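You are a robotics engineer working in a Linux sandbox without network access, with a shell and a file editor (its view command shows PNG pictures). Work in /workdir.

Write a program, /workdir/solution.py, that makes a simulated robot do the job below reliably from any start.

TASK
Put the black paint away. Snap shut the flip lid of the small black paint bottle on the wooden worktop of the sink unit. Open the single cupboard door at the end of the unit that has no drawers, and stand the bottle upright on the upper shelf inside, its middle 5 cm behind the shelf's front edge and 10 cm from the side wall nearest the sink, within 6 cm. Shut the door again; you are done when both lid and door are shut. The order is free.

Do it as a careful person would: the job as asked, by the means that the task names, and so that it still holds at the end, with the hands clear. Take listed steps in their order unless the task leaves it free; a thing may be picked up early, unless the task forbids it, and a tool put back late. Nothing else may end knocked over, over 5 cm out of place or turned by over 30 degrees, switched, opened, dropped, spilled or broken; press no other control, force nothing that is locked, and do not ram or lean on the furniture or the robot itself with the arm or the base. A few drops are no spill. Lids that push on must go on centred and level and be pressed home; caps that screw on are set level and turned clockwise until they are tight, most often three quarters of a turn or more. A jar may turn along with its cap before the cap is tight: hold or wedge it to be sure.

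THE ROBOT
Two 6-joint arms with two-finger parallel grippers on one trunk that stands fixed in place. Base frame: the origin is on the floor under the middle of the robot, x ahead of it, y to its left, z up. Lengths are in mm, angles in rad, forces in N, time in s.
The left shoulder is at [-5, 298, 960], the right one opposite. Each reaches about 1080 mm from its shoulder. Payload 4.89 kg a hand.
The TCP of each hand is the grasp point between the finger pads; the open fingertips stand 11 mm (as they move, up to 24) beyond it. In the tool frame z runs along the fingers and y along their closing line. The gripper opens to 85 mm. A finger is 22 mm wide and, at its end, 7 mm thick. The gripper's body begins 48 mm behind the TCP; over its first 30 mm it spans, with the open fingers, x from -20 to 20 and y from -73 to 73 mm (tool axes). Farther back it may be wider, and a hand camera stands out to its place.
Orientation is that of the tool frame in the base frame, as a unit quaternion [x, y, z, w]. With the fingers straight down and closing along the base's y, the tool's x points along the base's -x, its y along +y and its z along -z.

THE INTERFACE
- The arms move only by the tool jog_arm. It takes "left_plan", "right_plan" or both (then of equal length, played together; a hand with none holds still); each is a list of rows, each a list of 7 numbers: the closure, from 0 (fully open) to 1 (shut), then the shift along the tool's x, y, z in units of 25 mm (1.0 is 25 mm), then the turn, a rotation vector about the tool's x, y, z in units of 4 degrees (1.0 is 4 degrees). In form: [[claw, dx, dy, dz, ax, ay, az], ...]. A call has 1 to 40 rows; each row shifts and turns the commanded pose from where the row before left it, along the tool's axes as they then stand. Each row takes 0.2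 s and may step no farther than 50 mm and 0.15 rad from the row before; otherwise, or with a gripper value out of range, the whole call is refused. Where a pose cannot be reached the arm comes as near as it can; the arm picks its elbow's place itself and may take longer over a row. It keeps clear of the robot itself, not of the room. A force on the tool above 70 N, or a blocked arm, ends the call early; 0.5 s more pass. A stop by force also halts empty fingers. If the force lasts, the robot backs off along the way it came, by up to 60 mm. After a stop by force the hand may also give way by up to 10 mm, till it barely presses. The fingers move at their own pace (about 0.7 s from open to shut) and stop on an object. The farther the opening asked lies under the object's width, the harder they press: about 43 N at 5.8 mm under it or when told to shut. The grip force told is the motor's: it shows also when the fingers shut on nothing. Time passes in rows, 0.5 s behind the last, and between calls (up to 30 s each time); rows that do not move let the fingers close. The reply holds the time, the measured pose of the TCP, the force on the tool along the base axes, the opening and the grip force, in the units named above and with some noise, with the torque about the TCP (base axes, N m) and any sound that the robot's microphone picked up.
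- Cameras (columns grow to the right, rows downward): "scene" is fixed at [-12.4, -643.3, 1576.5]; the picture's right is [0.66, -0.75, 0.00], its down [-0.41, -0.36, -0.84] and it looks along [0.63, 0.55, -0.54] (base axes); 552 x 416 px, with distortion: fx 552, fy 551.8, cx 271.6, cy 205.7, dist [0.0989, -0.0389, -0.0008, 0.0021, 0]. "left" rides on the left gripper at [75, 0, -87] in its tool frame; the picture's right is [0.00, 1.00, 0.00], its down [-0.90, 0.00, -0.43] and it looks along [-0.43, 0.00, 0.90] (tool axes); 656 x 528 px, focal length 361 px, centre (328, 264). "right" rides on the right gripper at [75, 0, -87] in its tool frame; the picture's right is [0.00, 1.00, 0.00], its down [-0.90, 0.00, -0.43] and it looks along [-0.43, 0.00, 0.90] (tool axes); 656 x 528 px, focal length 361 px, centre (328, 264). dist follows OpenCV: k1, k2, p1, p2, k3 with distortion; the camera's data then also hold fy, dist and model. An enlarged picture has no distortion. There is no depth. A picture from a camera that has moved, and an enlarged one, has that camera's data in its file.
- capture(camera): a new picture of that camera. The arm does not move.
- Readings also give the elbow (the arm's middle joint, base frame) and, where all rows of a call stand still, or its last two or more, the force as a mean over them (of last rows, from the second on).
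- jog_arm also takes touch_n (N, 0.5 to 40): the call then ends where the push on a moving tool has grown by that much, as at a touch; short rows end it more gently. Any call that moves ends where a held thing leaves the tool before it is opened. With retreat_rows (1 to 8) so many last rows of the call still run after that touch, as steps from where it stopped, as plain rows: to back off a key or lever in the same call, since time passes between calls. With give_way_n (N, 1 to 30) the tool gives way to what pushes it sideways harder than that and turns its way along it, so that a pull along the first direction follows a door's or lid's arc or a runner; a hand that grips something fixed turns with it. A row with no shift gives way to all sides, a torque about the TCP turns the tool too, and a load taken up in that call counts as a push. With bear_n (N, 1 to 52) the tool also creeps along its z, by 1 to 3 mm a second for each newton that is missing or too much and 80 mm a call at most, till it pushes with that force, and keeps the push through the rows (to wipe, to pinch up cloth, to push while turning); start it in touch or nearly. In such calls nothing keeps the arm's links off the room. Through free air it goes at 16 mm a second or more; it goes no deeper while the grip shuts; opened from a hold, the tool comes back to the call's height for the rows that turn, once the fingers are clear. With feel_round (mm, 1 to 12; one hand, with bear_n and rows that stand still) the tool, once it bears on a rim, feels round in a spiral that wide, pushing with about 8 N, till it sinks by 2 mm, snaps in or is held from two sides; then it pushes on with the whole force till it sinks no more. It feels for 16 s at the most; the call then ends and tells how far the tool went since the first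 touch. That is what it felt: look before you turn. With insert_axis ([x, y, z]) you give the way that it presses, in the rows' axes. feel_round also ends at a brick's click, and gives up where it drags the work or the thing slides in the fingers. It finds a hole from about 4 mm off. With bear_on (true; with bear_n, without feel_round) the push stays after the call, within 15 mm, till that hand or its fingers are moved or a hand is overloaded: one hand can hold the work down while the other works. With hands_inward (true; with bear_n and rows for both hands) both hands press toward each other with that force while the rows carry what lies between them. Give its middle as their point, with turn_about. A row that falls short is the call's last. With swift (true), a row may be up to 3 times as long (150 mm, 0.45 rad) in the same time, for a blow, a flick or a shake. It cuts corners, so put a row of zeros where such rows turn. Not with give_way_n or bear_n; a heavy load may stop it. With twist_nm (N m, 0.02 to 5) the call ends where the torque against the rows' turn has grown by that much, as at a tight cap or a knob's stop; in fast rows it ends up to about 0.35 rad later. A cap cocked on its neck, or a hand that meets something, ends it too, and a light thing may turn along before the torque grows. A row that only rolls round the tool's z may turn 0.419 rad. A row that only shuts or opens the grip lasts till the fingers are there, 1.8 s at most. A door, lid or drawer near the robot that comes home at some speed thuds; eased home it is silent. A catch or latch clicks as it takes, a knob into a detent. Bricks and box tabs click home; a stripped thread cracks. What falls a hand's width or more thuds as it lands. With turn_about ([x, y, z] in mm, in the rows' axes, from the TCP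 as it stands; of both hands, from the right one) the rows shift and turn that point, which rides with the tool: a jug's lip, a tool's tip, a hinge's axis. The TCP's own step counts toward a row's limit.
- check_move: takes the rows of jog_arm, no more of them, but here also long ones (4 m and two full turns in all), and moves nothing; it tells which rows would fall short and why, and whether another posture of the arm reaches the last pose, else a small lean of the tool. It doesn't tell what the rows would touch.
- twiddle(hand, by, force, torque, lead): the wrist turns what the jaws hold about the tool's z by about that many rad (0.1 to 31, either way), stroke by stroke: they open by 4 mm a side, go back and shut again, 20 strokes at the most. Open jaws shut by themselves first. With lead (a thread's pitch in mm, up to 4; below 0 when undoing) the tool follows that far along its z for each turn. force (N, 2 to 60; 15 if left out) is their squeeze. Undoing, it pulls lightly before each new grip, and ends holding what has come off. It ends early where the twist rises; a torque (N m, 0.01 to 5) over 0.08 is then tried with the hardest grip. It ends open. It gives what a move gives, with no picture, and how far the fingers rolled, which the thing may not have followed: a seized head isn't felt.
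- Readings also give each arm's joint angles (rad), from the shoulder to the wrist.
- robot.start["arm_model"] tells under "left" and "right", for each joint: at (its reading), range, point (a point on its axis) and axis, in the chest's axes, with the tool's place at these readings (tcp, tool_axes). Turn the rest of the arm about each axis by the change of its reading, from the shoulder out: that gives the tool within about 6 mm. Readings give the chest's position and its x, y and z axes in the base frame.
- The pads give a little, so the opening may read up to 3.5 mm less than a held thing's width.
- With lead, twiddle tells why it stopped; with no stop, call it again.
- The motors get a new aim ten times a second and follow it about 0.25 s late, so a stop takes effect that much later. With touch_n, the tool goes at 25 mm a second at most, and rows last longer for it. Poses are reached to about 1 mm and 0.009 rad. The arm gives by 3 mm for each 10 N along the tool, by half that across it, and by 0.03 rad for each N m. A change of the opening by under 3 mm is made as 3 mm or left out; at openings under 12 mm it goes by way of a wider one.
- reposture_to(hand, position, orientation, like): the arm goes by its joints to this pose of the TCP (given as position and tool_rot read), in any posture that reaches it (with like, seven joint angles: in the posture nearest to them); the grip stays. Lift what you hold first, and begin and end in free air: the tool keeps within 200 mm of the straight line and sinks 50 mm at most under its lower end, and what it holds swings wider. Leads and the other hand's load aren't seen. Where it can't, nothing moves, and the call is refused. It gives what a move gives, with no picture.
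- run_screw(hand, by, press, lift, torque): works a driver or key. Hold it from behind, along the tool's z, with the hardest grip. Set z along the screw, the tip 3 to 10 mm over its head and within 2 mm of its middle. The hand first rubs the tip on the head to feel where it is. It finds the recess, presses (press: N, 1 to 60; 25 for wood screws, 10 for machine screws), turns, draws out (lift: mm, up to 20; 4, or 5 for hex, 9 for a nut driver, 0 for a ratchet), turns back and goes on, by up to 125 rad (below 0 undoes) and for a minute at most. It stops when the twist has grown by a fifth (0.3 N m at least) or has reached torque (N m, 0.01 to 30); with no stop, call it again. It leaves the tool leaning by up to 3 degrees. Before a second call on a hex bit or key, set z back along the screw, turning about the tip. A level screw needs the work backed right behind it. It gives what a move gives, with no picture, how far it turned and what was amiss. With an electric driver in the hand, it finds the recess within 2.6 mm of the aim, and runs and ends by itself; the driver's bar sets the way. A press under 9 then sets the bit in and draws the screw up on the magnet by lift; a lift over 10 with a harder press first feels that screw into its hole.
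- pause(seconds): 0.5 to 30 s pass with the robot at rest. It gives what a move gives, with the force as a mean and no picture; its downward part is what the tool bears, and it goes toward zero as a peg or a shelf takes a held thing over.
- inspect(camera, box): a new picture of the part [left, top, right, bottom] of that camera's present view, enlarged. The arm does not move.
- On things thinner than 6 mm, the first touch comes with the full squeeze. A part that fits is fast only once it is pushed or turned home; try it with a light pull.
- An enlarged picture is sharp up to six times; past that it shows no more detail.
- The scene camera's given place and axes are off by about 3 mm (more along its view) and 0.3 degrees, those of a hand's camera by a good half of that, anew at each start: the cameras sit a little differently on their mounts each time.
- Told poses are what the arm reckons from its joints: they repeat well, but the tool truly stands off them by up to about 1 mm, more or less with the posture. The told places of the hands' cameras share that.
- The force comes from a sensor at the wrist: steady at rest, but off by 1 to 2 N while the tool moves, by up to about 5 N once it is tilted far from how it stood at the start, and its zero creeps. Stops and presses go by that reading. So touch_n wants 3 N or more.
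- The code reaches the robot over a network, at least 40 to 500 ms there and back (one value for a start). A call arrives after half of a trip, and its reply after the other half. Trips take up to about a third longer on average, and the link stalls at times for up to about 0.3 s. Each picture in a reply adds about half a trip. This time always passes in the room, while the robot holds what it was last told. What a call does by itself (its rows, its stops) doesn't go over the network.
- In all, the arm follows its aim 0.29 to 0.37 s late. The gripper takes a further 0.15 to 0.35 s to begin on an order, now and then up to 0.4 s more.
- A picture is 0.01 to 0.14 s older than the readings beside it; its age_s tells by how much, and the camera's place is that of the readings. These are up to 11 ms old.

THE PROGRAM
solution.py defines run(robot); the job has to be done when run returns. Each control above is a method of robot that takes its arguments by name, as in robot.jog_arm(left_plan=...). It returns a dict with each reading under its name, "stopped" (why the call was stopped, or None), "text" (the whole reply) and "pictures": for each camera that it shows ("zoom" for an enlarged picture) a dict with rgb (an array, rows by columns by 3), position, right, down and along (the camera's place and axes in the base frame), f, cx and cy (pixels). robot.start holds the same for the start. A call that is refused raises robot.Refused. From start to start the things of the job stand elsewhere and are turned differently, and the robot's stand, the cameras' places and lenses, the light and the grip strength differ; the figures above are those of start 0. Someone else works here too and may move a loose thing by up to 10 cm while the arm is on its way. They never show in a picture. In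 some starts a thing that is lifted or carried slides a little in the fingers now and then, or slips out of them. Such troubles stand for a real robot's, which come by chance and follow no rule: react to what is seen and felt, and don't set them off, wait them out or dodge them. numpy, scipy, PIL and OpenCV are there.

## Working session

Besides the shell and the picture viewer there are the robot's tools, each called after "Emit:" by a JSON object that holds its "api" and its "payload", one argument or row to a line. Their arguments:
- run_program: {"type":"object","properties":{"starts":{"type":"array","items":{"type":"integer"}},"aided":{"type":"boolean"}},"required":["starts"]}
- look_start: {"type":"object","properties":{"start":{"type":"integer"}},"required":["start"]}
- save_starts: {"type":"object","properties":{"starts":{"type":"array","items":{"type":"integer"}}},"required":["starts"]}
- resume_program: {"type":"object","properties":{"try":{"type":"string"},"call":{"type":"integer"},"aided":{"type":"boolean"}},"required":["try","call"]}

Start 0 reads:
clock: 0.0
left_position: [375.1, 99.6, 1261.0]
left_tool_rot: [0.0, 1.0, 0.0, -0.001]
left_contact_force: [0.0, 0.0, 0.0]
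left_ft_torque: [0.0, 0.0, 0.0]
left_gripper_width: 85.1
left_gripper_force: 0.2
left_joint angles: [0.49, -0.103, 0.0, 1.361, 1.257, 1.571, 0.49]
left_elbow: [18.1, 434.0, 1383.2]
right_position: [412.2, -234.7, 1266.8]
right_tool_rot: [0.0, 1.0, 0.0, 0.0]
right_contact_force: [0.0, 0.0, 0.0]
right_ft_torque: [0.0, 0.0, 0.0]
right_gripper_width: 85.1
right_gripper_force: 0.2
right_joint angles: [0.141, -0.222, 0.0, 1.443, 1.222, 1.571, 0.141]
right_elbow: [-34.0, -426.1, 1374.9]
chest position: [0.1, 0.1, 960.1]
chest axes: [[1.0, 0.0004, 0.0], [-0.0004, 1.0, 0.0], [0.0, 0.0, 1.0]]
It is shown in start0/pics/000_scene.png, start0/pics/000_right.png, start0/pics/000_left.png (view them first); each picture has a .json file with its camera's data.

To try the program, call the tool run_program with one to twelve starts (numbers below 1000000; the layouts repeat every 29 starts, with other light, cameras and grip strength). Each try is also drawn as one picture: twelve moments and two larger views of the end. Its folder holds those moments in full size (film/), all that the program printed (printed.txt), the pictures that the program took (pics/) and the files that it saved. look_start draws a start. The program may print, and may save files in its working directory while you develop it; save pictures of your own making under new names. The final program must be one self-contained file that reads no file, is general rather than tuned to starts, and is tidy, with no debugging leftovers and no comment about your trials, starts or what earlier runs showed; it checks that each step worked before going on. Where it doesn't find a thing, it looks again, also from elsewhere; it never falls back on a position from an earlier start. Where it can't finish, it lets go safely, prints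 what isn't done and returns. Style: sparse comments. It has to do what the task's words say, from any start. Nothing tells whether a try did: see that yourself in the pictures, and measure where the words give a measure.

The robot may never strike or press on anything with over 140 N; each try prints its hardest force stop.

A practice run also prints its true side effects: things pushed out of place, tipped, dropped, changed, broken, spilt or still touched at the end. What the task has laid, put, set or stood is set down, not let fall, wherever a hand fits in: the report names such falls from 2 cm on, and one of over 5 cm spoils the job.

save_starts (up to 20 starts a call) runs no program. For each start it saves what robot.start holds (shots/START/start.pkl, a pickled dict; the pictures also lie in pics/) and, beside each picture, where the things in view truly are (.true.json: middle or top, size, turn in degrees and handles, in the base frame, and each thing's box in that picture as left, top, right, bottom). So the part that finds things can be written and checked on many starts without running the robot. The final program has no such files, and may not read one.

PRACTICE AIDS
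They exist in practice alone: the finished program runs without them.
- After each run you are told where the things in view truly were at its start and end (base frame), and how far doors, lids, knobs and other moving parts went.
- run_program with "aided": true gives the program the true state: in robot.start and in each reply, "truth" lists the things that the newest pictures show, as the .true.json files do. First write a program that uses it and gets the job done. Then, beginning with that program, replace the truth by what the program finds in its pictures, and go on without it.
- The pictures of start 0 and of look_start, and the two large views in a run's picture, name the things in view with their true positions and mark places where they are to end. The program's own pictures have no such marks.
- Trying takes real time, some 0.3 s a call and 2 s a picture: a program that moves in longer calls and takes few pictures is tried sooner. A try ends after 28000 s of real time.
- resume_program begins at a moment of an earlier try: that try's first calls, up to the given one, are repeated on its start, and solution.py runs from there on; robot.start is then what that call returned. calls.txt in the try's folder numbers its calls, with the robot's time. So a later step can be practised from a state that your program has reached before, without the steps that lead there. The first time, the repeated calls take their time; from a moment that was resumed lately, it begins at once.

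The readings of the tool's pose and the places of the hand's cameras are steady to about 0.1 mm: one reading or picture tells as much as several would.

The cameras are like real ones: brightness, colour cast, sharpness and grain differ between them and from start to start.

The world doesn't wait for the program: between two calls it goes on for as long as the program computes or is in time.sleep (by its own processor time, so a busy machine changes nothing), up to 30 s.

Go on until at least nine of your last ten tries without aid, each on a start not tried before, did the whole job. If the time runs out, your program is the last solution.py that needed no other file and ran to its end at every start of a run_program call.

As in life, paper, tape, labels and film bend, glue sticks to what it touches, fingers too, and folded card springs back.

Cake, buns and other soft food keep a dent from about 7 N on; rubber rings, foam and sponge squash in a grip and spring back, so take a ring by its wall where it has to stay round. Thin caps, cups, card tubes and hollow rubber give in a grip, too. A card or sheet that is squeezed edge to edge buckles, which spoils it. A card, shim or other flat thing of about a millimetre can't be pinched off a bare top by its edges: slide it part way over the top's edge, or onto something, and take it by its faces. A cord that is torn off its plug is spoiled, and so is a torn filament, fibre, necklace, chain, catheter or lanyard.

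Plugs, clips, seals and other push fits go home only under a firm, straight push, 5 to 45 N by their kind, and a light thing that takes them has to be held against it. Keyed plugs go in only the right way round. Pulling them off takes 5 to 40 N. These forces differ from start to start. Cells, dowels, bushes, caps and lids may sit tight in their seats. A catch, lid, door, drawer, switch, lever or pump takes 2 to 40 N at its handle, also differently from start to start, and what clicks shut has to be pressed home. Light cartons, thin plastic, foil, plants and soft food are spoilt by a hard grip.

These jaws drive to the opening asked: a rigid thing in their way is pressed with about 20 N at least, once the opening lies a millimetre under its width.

```bash
cd /workdir; ls -laR . | head -50; cat start0/pics/*.json; nproc; python3 -V; pip list 2>/dev/null
```

```text
.:
total 16
drwxr-xr-x  4 agent agent 4096 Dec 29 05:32 .
drwxr-xr-x 22 root  root  4096 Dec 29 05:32 ..
drwxr-xr-x  2 agent agent 4096 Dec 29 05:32 pics
drwxr-xr-x  3 agent agent 4096 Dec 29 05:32 start0

./pics:
total 8
drwxr-xr-x 2 agent agent 4096 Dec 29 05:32 .
drwxr-xr-x 4 agent agent 4096 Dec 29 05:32 ..

./start0:
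total 12
drwxr-xr-x 3 agent agent 4096 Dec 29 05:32 .
drwxr-xr-x 4 agent agent 4096 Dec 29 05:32 ..
drwxr-xr-x 2 agent agent 4096 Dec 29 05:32 pics

./start0/pics:
total 1172
drwxr-xr-x 2 agent agent   4096 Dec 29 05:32 .
drwxr-xr-x 3 agent agent   4096 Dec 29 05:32 ..
-rw-r--r-- 1 agent agent    192 Jan  1  1970 000_left.json
-rw-r--r-- 1 agent agent 428054 Jan  1  1970 000_left.png
-rw-r--r-- 1 agent agent    194 Jan  1  1970 000_right.json
-rw-r--r-- 1 agent agent 437042 Jan  1  1970 000_right.png
-rw-r--r-- 1 agent agent    275 Jan  1  1970 000_scene.json
-rw-r--r-- 1 agent agent 310972 Jan  1  1970 000_scene.png
{"position": [299.6, 99.8, 1347.7], "right": [-0.001, 1.0, -0.0012], "down": [0.9036, 0.0014, 0.4284], "along": [0.4284, -0.0006, -0.9036], "f": 360.6, "cx": 328.0, "cy": 264.0, "age_s": 0.04}{"position": [336.1, -234.6, 1355.1], "right": [-0.0012, 1.0, -0.0011], "down": [0.903, 0.0016, 0.4298], "along": [0.4298, -0.0005, -0.903], "f": 360.6, "cx": 328.0, "cy": 264.0, "age_s": 0.026}{"position": [-12.4, -643.3, 1576.5], "right": [0.6606, -0.7508, 0.0], "down": [-0.4085, -0.3594, -0.839], "along": [0.6299, 0.5542, -0.5442], "f": 552.0, "cx": 271.6, "cy": 205.7, "fy": 551.8, "dist": [0.0989, -0.0389, -0.0008, 0.0021, 0], "model": "radial", "age_s": 0.045}2
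Python 3.13.15
```

View /workdir/start0/pics/000_scene.png

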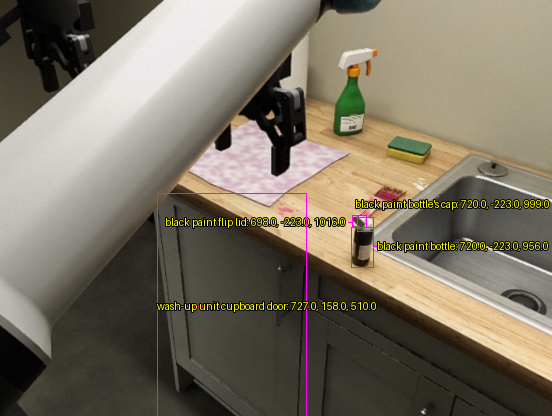

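View /workdir/start0/pics/000_right.png

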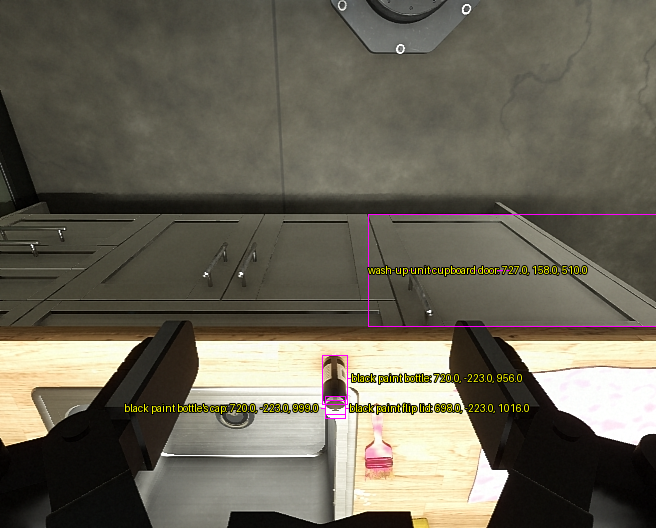

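View /workdir/start0/pics/000_left.png

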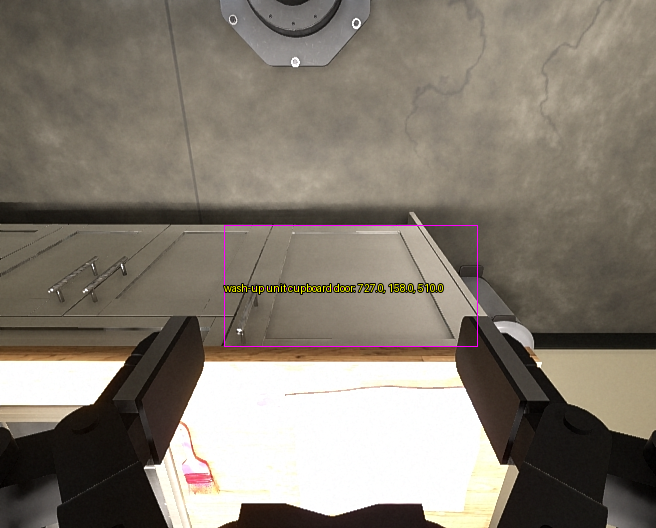

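Emit:
{"api": "save_starts", "payload": {
  "starts": [0,1,2,3,4,5,6,7,8,9,10,11,12,13,14,15,16,17,18,19]
}}

```text
shots/0: start.pkl, pics/000_scene.true.json, pics/000_right.true.json, pics/000_left.true.json
shots/1: start.pkl, pics/000_scene.true.json, pics/000_right.true.json, pics/000_left.true.json
shots/2: start.pkl, pics/000_scene.true.json, pics/000_right.true.json, pics/000_left.true.json
shots/3: start.pkl, pics/000_scene.true.json, pics/000_right.true.json, pics/000_left.true.json
shots/4: start.pkl, pics/000_scene.true.json, pics/000_right.true.json, pics/000_left.true.json
shots/5: start.pkl, pics/000_scene.true.json, pics/000_right.true.json, pics/000_left.true.json
shots/6: start.pkl, pics/000_scene.true.json, pics/000_right.true.json, pics/000_left.true.json
shots/7: start.pkl, pics/000_scene.true.json, pics/000_right.true.json, pics/000_left.true.json
shots/8: start.pkl, pics/000_scene.true.json, pics/000_right.true.json, pics/000_left.true.json
shots/9: start.pkl, pics/000_scene.true.json, pics/000_right.true.json, pics/000_left.true.json
shots/10: start.pkl, pics/000_scene.true.json, pics/000_right.true.json, pics/000_left.true.json
shots/11: start.pkl, pics/000_scene.true.json, pics/000_right.true.json, pics/000_left.true.json
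shots/12: start.pkl, pics/000_scene.true.json, pics/000_right.true.json, pics/000_left.true.json
shots/13: start.pkl, pics/000_scene.true.json, pics/000_right.true.json, pics/000_left.true.json
shots/14: start.pkl, pics/000_scene.true.json, pics/000_right.true.json, pics/000_left.true.json
shots/15: start.pkl, pics/000_scene.true.json, pics/000_right.true.json, pics/000_left.true.json
shots/16: start.pkl, pics/000_scene.true.json, pics/000_right.true.json, pics/000_left.true.json
shots/17: start.pkl, pics/000_scene.true.json, pics/000_right.true.json, pics/000_left.true.json
shots/18: start.pkl, pics/000_scene.true.json, pics/000_right.true.json, pics/000_left.true.json
shots/19: start.pkl, pics/000_scene.true.json, pics/000_right.true.json, pics/000_left.true.json
```

```bash
cd /workdir; ls shots/0 shots/0/pics; cat shots/0/pics/*.true.json; python3 -c "
import pickle
s=pickle.load(open('shots/0/start.pkl','rb'))
for k,v in s.items():
    if k=='pictures':
        for c,p in v.items(): print(c,{a:(b if a!='rgb' else b.shape) for a,b in p.items()})
    else: print(k,':',v)
"
```

```text
shots/0:
pics
start.pkl

shots/0/pics:
000_left.json
000_left.png
000_left.true.json
000_right.json
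000_right.png
000_right.true.json
000_scene.json
000_scene.png
000_scene.true.json
{"time_s": 0.0, "things": [{"name": "black paint flip lid", "centre": [698.0, -223.0, 1016.0], "handles": [[694.0, -223.0, 1030.0]], "moves": "turns", "axis": [0.0, -1.0, 0.0], "pivot": [706.0, -223.0, 1004.0], "now": 110.0, "shut_open": [0.0, 165.0]}, {"name": "wash-up unit cupboard door", "centre": [727.0, 158.0, 510.0], "handles": [[680.0, -56.0, 746.0]], "moves": "turns", "axis": [0.0, 0.0, -1.0], "pivot": [718.0, 408.0, 509.0], "now": 0.0, "shut_open": [0.0, 94.0], "box": [224, 225, 477, 346]}, {"name": "black paint bottle", "centre": [720.0, -223.0, 956.0], "size": [34.0, 34.0, 92.0], "yaw": 90.0, "tilt": 0, "foot_top_z": [910.0, 1002.0]}, {"name": "black paint bottle's cap", "centre": [720.0, -223.0, 999.0], "size": [26.0, 26.0, 13.0], "yaw": 90.0, "tilt": 0, "foot_top_z": [992.0, 1005.0]}]}{"time_s": 0.0, "things": [{"name": "black paint flip lid", "centre": [698.0, -223.0, 1016.0], "handles": [[694.0, -223.0, 1030.0]], "moves": "turns", "axis": [0.0, -1.0, 0.0], "pivot": [706.0, -223.0, 1004.0], "now": 110.0, "shut_open": [0.0, 165.0], "box": [325, 400, 345, 414]}, {"name": "wash-up unit cupboard door", "centre": [727.0, 158.0, 510.0], "handles": [[680.0, -56.0, 746.0]], "moves": "turns", "axis": [0.0, 0.0, -1.0], "pivot": [718.0, 408.0, 509.0], "now": 0.0, "shut_open": [0.0, 94.0], "box": [368, 214, 656, 326]}, {"name": "black paint bottle", "centre": [720.0, -223.0, 956.0], "size": [34.0, 34.0, 92.0], "yaw": 90.0, "tilt": 0, "foot_top_z": [910.0, 1002.0], "box": [322, 355, 347, 404]}, {"name": "black paint bottle's cap", "centre": [720.0, -223.0, 999.0], "size": [26.0, 26.0, 13.0], "yaw": 90.0, "tilt": 0, "foot_top_z": [992.0, 1005.0], "box": [325, 396, 345, 418]}]}{"time_s": 0.0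, "things": [{"name": "black paint flip lid", "centre": [698.0, -223.0, 1016.0], "handles": [[694.0, -223.0, 1030.0]], "moves": "turns", "axis": [0.0, -1.0, 0.0], "pivot": [706.0, -223.0, 1004.0], "now": 110.0, "shut_open": [0.0, 165.0], "box": [352, 215, 366, 227]}, {"name": "wash-up unit cupboard door", "centre": [727.0, 158.0, 510.0], "handles": [[680.0, -56.0, 746.0]], "moves": "turns", "axis": [0.0, 0.0, -1.0], "pivot": [718.0, 408.0, 509.0], "now": 0.0, "shut_open": [0.0, 94.0], "box": [157, 193, 306, 418]}, {"name": "black paint bottle", "centre": [720.0, -223.0, 956.0], "size": [34.0, 34.0, 92.0], "yaw": 90.0, "tilt": 0, "foot_top_z": [910.0, 1002.0], "box": [351, 227, 373, 267]}, {"name": "black paint bottle's cap", "centre": [720.0, -223.0, 999.0], "size": [26.0, 26.0, 13.0], "yaw": 90.0, "tilt": 0, "foot_top_z": [992.0, 1005.0], "box": [357, 217, 373, 231]}]}stopped : None
text : clock: 0.0
left_position: [375.1, 99.6, 1261.0]
left_tool_rot: [0.0, 1.0, 0.0, -0.001]
left_contact_force: [0.0, 0.0, 0.0]
left_ft_torque: [0.0, 0.0, 0.0]
left_gripper_width: 85.1
left_gripper_force: 0.2
left_joint angles: [0.49, -0.103, 0.0, 1.361, 1.257, 1.571, 0.49]
left_elbow: [18.1, 434.0, 1383.2]
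right_position: [412.2, -234.7, 1266.8]
right_tool_rot: [0.0, 1.0, 0.0, 0.0]
right_contact_force: [0.0, 0.0, 0.0]
right_ft_torque: [0.0, 0.0, 0.0]
right_gripper_width: 85.1
right_gripper_force: 0.2
right_joint angles: [0.141, -0.222, 0.0, 1.443, 1.222, 1.571, 0.141]
right_elbow: [-34.0, -426.1, 1374.9]
chest position: [0.1, 0.1, 960.1]
chest axes: [[1.0, 0.0004, 0.0], [-0.0004, 1.0, 0.0], [0.0, 0.0, 1.0]]
clock : 0.0
left_position : [375.1, 99.6, 1261.0]
left_tool_rot : [0.0, 1.0, 0.0, -0.001]
left_contact_force : [0.0, 0.0, 0.0]
left_ft_torque : [0.0, 0.0, 0.0]
left_gripper_width : 85.1
left_gripper_force : 0.2
left_joint angles : [0.49, -0.103, 0.0, 1.361, 1.257, 1.571, 0.49]
left_elbow : [18.1, 434.0, 1383.2]
right_position : [412.2, -234.7, 1266.8]
right_tool_rot : [0.0, 1.0, 0.0, 0.0]
right_contact_force : [0.0, 0.0, 0.0]
right_ft_torque : [0.0, 0.0, 0.0]
right_gripper_width : 85.1
right_gripper_force : 0.2
right_joint angles : [0.141, -0.222, 0.0, 1.443, 1.222, 1.571, 0.141]
right_elbow : [-34.0, -426.1, 1374.9]
chest position : [0.1, 0.1, 960.1]
chest axes : [[1.0, 0.0004, 0.0], [-0.0004, 1.0, 0.0], [0.0, 0.0, 1.0]]
scene {'position': array([ -12.4, -643.3, 1576.5]), 'right': array([ 0.6606, -0.7508,  0.    ]), 'down': array([-0.4085, -0.3594, -0.839 ]), 'along': array([ 0.6299,  0.5542, -0.5442]), 'f': 552.0, 'cx': 271.6, 'cy': 205.7, 'fy': 551.8, 'dist': array([ 0.0989, -0.0389, -0.0008,  0.0021,  0.    ]), 'model': 'radial', 'age_s': 0.045, 'rgb': (416, 552, 3)}
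right {'position': array([ 336.1, -234.6, 1355.1]), 'right': array([-0.0012,  1.    , -0.0011]), 'down': array([0.903 , 0.0016, 0.4298]), 'along': array([ 4.298e-01, -5.000e-04, -9.030e-01]), 'f': 360.6, 'cx': 328.0, 'cy': 264.0, 'age_s': 0.026, 'rgb': (528, 656, 3)}
left {'position': array([ 299.6,   99.8, 1347.7]), 'right': array([-0.001 ,  1.    , -0.0012]), 'down': array([0.9036, 0.0014, 0.4284]), 'along': array([ 4.284e-01, -6.000e-04, -9.036e-01]), 'f': 360.6, 'cx': 328.0, 'cy': 264.0, 'age_s': 0.04, 'rgb': (528, 656, 3)}
arm_model : {'left': {'at': [0.49114, -0.10263, 0.0, 1.36066, 1.25699, 1.5701, 0.49096], 'range': [[-2.96706, 2.96706], [-1.65806, 1.95477], [0.0, 0.0], [0.03491, 2.86234], [-1.15192, 4.76475], [-2.96706, 2.96706], [-3.05433, 3.05433]], 'point': [[60.0, 420.0, 0.0], [-5.1, 298.3, 0.0], [-5.1, 298.3, 0.0], [18.3, 434.4, 422.8], [347.2, 258.5, 543.4], [287.3, 146.5, 543.4], [375.4, 99.3, 443.3]], 'axis': [[0.0, 0.0, -1.0], [0.4716, 0.8818, 0.0], [0.0, 0.0, 0.0], [0.4716, 0.8818, 0.0], [-0.4716, -0.8818, 0.0], [0.8818, -0.4716, -0.0011], [0.0013, 0.0001, 1.0]], 'slides': [False, False, False, False, False, False, False], 'tcp': [375.2, 99.3, 301.2], 'tool_axes': [[-1.0, 0.0001, 0.0013], [0.0001, 1.0, -0.0001], [-0.0013, -0.0001, -1.0]]}, 'right': {'at': [0.14067, -0.22253, 0.0, 1.44356, 1.22156, 1.57097, 0.14067], 'range': [[-2.96706, 2.96706], [-1.65806, 1.95477], [0.0, 0.0], [0.03491, 2.86234], [-1.15192, 4.76475], [-2.96706, 2.96706], [-3.05433, 3.05433]], 'point': [[60.0, -420.0, 0.0], [40.6, -283.4, 0.0], [40.6, -283.4, 0.0], [-33.8, -426.2, 414.5], [330.8, -374.6, 548.8], [313.0, -248.8, 548.8], [412.1, -234.8, 448.9]], 'axis': [[0.0, 0.0, 1.0], [-0.1403, 0.9901, 0.0], [0.0, 0.0, 0.0], [-0.1403, 0.9901, 0.0], [0.1403, -0.9901, 0.0], [-0.9901, -0.1403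, -0.0005], [0.0005, 0.0, -1.0]], 'slides': [False, False, False, False, False, False, False], 'tcp': [412.1, -234.8, 306.9], 'tool_axes': [[-1.0, 0.0, -0.0005], [0.0, 1.0, 0.0], [0.0005, 0.0, -1.0]]}}
```

```bash
cd /workdir; cat > summ.py <<'E'
import json,glob,pickle,sys,os
import numpy as np
for s in sorted(int(x) for x in os.listdir('shots')):
    th={}
    for f in glob.glob(f'shots/{s}/pics/*.true.json'):
        for t in json.load(open(f))['things']: th[t['name']]=t
    st=pickle.load(open(f'shots/{s}/start.pkl','rb'))
    l=th.get('black paint flip lid'); d=th.get('wash-up unit cupboard door'); b=th.get('black paint bottle')
    print(s,'B',b and (b['centre'],b['size'],b['yaw']),'L',l and (l['now'],l['axis'],l['pivot']),'\n    D',d and (d['centre'],d['handles'],d['pivot'],d['axis'],d['shut_open'],d['now']),[k for k in th if 'paint' not in k and 'door' not in k])
    print('    ',st['left_position'],st['right_position'],st['chest position'],st['pictures']['scene']['position'],st['pictures']['left']['f'])
E
python3 summ.py
python3 -c "
from PIL import Image
for cam in ['scene','left','right']:
  for k in range(2):
    ims=[Image.open(f'shots/{s}/pics/000_{cam}.png').convert('RGB') for s in range(k*10,k*10+10)]
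    W=Image.new('RGB',(4*492,3*396))
    for i,im in enumerate(ims): W.paste(im.resize((492,396)),((i%4)*492,(i//4)*396))
    W.save(f'pics/m_{cam}{k}.png')
"
```

```text
0 B ([720.0, -223.0, 956.0], [34.0, 34.0, 92.0], 90.0) L (110.0, [0.0, -1.0, 0.0], [706.0, -223.0, 1004.0]) 
    D ([727.0, 158.0, 510.0], [[680.0, -56.0, 746.0]], [718.0, 408.0, 509.0], [0.0, 0.0, -1.0], [0.0, 94.0], 0.0) []
     [375.1, 99.6, 1261.0] [412.2, -234.7, 1266.8] [0.1, 0.1, 960.1] [ -12.4 -643.3 1576.5] 360.6
1 B ([720.0, -235.0, 956.0], [34.0, 34.0, 92.0], 90.0) L (110.0, [0.0, -1.0, 0.0], [706.0, -235.0, 1004.0]) 
    D ([727.0, 158.0, 510.0], [[680.0, -56.0, 746.0]], [718.0, 408.0, 509.0], [0.0, 0.0, -1.0], [0.0, 94.0], 0.0) ['rag']
     [522.9, 201.0, 1164.2] [453.7, -329.5, 1187.4] [0.1, -0.0, 960.0] [-171.3 -985.2 1699.5] 360.6
2 B ([798.0, -151.0, 956.0], [34.0, 34.0, 92.0], 132.0) L (110.0, [0.67, -0.74, 0.0], [788.0, -160.0, 1004.0]) 
    D ([777.0, 108.0, 510.0], [[730.0, -106.0, 746.0]], [768.0, 358.0, 509.0], [0.0, 0.0, -1.0], [0.0, 94.0], 0.0) []
     [460.6, 113.5, 1223.2] [493.8, -265.9, 1211.9] [-0.1, -0.0, 960.1] [-325.8 1264.1 1998.1] 360.6
3 B ([770.0, -165.0, 956.0], [34.0, 34.0, 92.0], 90.0) L (110.0, [0.0, -1.0, 0.0], [756.0, -165.0, 1004.0]) 
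    D ([777.0, 208.0, 510.0], [[730.0, -6.0, 746.0]], [768.0, 458.0, 509.0], [0.0, 0.0, -1.0], [0.0, 94.0], 0.0) []
     [454.2, 136.4, 1219.4] [435.3, -189.2, 1246.8] [0.0, -0.1, 959.9] [ 202.  -752.5 1530.5] 360.6
4 B ([753.0, -89.0, 956.0], [34.0, 34.0, 92.0], -138.0) L (110.0, [0.75, 0.66, 0.0], [762.0, -99.0, 1004.0]) 
    D ([777.0, 158.0, 510.0], [[730.0, -56.0, 746.0]], [768.0, 408.0, 509.0], [0.0, 0.0, -1.0], [0.0, 94.0], 0.0) []
     [505.8, 241.2, 1210.1] [416.4, -227.1, 1264.4] [0.0, -0.1, 960.0] [ 160.8 -698.4 1620.4] 360.6
5 B ([737.0, -61.0, 956.0], [34.0, 34.0, 92.0], 121.0) L (110.0, [0.52, -0.85, 0.0], [725.0, -68.0, 1004.0]) 
    D ([727.0, 158.0, 510.0], [[680.0, -56.0, 746.0]], [718.0, 408.0, 509.0], [0.0, 0.0, -1.0], [0.0, 94.0], 0.0) []
     [368.9, 119.2, 1246.8] [534.4, -168.6, 1175.6] [-0.0, -0.1, 959.7] [ 305.8  898.4 1731. ] 360.6
6 B ([789.0, -86.0, 956.0], [34.0, 34.0, 92.0], -164.0) L (110.0, [0.96, 0.27, 0.0], [793.0, -99.0, 1004.0]) 
    D ([777.0, 158.0, 510.0], [[730.0, -56.0, 746.0]], [768.0, 408.0, 509.0], [0.0, 0.0, -1.0], [0.0, 94.0], 0.0) []
     [514.2, 224.8, 1183.4] [441.9, -173.5, 1238.0] [-0.1, -0.1, 959.9] [ 166.6 -769.4 1515.1] 360.6
7 B ([754.0, -161.0, 956.0], [34.0, 34.0, 92.0], -61.0) L (110.0, [-0.49, 0.87, 0.0], [766.0, -154.0, 1004.0]) 
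    D ([777.0, 158.0, 510.0], [[730.0, -56.0, 746.0]], [768.0, 408.0, 509.0], [0.0, 0.0, -1.0], [0.0, 94.0], 0.0) []
     [538.7, 155.3, 1175.8] [560.8, -336.8, 1209.1] [-0.2, 0.0, 959.9] [ 296.3  852.2 2122.6] 360.6
8 B ([741.0, -154.0, 956.0], [34.0, 34.0, 92.0], -145.0) L (110.0, [0.82, 0.58, 0.0], [749.0, -165.0, 1004.0]) 
    D ([727.0, 58.0, 510.0], [[680.0, -156.0, 746.0]], [718.0, 308.0, 509.0], [0.0, 0.0, -1.0], [0.0, 94.0], 0.0) []
     [530.9, 179.2, 1189.6] [457.9, -323.8, 1240.0] [0.1, -0.0, 960.0] [ 429.3  884.6 2127.2] 360.6
9 B ([800.0, -143.0, 956.0], [34.0, 34.0, 92.0], 55.0) L (110.0, [-0.58, -0.82, 0.0], [789.0, -135.0, 1004.0]) 
    D ([777.0, 158.0, 510.0], [[730.0, -56.0, 746.0]], [768.0, 408.0, 509.0], [0.0, 0.0, -1.0], [0.0, 94.0], 0.0) []
     [373.6, 103.8, 1248.4] [362.6, -137.8, 1269.6] [0.2, -0.1, 960.1] [  70.2 -703.6 1511. ] 360.6
10 B ([760.0, -210.0, 956.0], [34.0, 34.0, 92.0], 172.0) L (110.0, [0.99, -0.13, 0.0], [758.0, -223.0, 1004.0]) 
    D ([777.0, 108.0, 510.0], [[730.0, -106.0, 746.0]], [768.0, 358.0, 509.0], [0.0, 0.0, -1.0], [0.0, 94.0], 0.0) []
     [378.7, 86.2, 1229.7] [488.9, -275.0, 1207.3] [-0.1, 0.1, 959.9] [ 148.  -832.5 1503.3] 360.6
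11 B ([886.0, -182.0, 956.0], [34.0, 34.0, 92.0], 71.0) L (110.0, [-0.32, -0.95, 0.0], [873.0, -178.0, 1004.0]) 
    D ([877.0, 108.0, 510.0], [[830.0, -106.0, 746.0]], [868.0, 358.0, 509.0], [0.0, 0.0, -1.0], [0.0, 94.0], 0.0) []
     [450.8, 148.0, 1208.7] [466.5, -310.5, 1269.9] [0.1, 0.3, 960.0] [ 423.8  686.  1801.5] 360.6
12 B ([748.0, -184.0, 956.0], [34.0, 34.0, 92.0], 91.0) L (110.0, [0.02, -1.0, 0.0], [734.0, -184.0, 1004.0]) 
    D ([727.0, 58.0, 510.0], [[680.0, -156.0, 746.0]], [718.0, 308.0, 509.0], [0.0, 0.0, -1.0], [0.0, 94.0], 0.0) []
     [383.6, 60.8, 1203.6] [494.1, -264.8, 1170.1] [0.0, -0.2, 959.9] [ 174.2  886.9 1560.9] 360.6
13 B ([785.0, -124.0, 956.0], [34.0, 34.0, 92.0], 117.0) L (110.0, [0.45, -0.89, 0.0], [773.0, -130.0, 1004.0]) 
    D ([777.0, 108.0, 510.0], [[730.0, -106.0, 746.0]], [768.0, 358.0, 509.0], [0.0, 0.0, -1.0], [0.0, 94.0], 0.0) []
     [364.9, 132.6, 1262.6] [418.3, -223.9, 1252.9] [-0.1, -0.0, 960.1] [ 214.9 1200.2 1821. ] 360.6
14 B ([737.0, -128.0, 956.0], [34.0, 34.0, 92.0], 91.0) L (110.0, [0.02, -1.0, 0.0], [723.0, -128.0, 1004.0]) 
    D ([727.0, 108.0, 510.0], [[680.0, -106.0, 746.0]], [718.0, 358.0, 509.0], [0.0, 0.0, -1.0], [0.0, 94.0], 0.0) ['rag']
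     [539.6, 151.2, 1172.3] [499.2, -254.7, 1166.1] [0.1, 0.1, 959.9] [  69.5 -834.7 1463.6] 360.6
15 B ([799.0, -64.0, 956.0], [34.0, 34.0, 92.0], -117.0) L (110.0, [0.46, 0.89, 0.0], [811.0, -70.0, 1004.0]) 
    D ([777.0, 158.0, 510.0], [[730.0, -56.0, 746.0]], [768.0, 408.0, 509.0], [0.0, 0.0, -1.0], [0.0, 94.0], 0.0) []
     [497.9, 257.8, 1220.3] [520.9, -206.4, 1191.1] [-0.1, -0.1, 960.0] [ 500.7 1008.2 1635.6] 360.6
16 B ([702.0, -260.0, 956.0], [34.0, 34.0, 92.0], -45.0) L (110.0, [-0.7, 0.71, 0.0], [712.0, -250.0, 1004.0]) 
    D ([727.0, 58.0, 510.0], [[680.0, -156.0, 746.0]], [718.0, 308.0, 509.0], [0.0, 0.0, -1.0], [0.0, 94.0], 0.0) []
     [375.7, 98.0, 1237.0] [558.0, -401.8, 1202.4] [0.2, -0.1, 960.0] [  -8.3 -778.1 1562.8] 360.6
17 B ([754.0, -76.0, 956.0], [34.0, 34.0, 92.0], 155.0) L (110.0, [0.91, -0.42, 0.0], [748.0, -88.0, 1004.0]) 
    D ([777.0, 208.0, 510.0], [[730.0, -6.0, 746.0]], [768.0, 458.0, 509.0], [0.0, 0.0, -1.0], [0.0, 94.0], 0.0) []
     [525.6, 296.1, 1167.6] [443.2, -169.5, 1232.2] [-0.1, -0.0, 959.9] [ 172.  -653.8 1619.7] 360.6
18 B ([754.0, -152.0, 956.0], [34.0, 34.0, 92.0], -116.0) L (110.0, [0.44, 0.9, 0.0], [766.0, -158.0, 1004.0]) 
    D ([777.0, 158.0, 510.0], [[730.0, -56.0, 746.0]], [768.0, 408.0, 509.0], [0.0, 0.0, -1.0], [0.0, 94.0], 0.0) []
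     [442.2, 171.3, 1213.1] [551.9, -253.7, 1165.3] [0.1, -0.1, 960.1] [  145.7 -1049.3  1800.5] 360.6
19 B ([715.0, -138.0, 956.0], [34.0, 34.0, 92.0], 139.0) L (110.0, [0.75, -0.66, 0.0], [706.0, -148.0, 1004.0]) 
    D ([727.0, 58.0, 510.0], [[680.0, -156.0, 746.0]], [718.0, 308.0, 509.0], [0.0, 0.0, -1.0], [0.0, 94.0], 0.0) []
     [458.8, 121.4, 1227.7] [462.0, -316.3, 1223.8] [0.0, 0.1, 960.0] [ 196.7 -870.3 1592.5] 360.6
```

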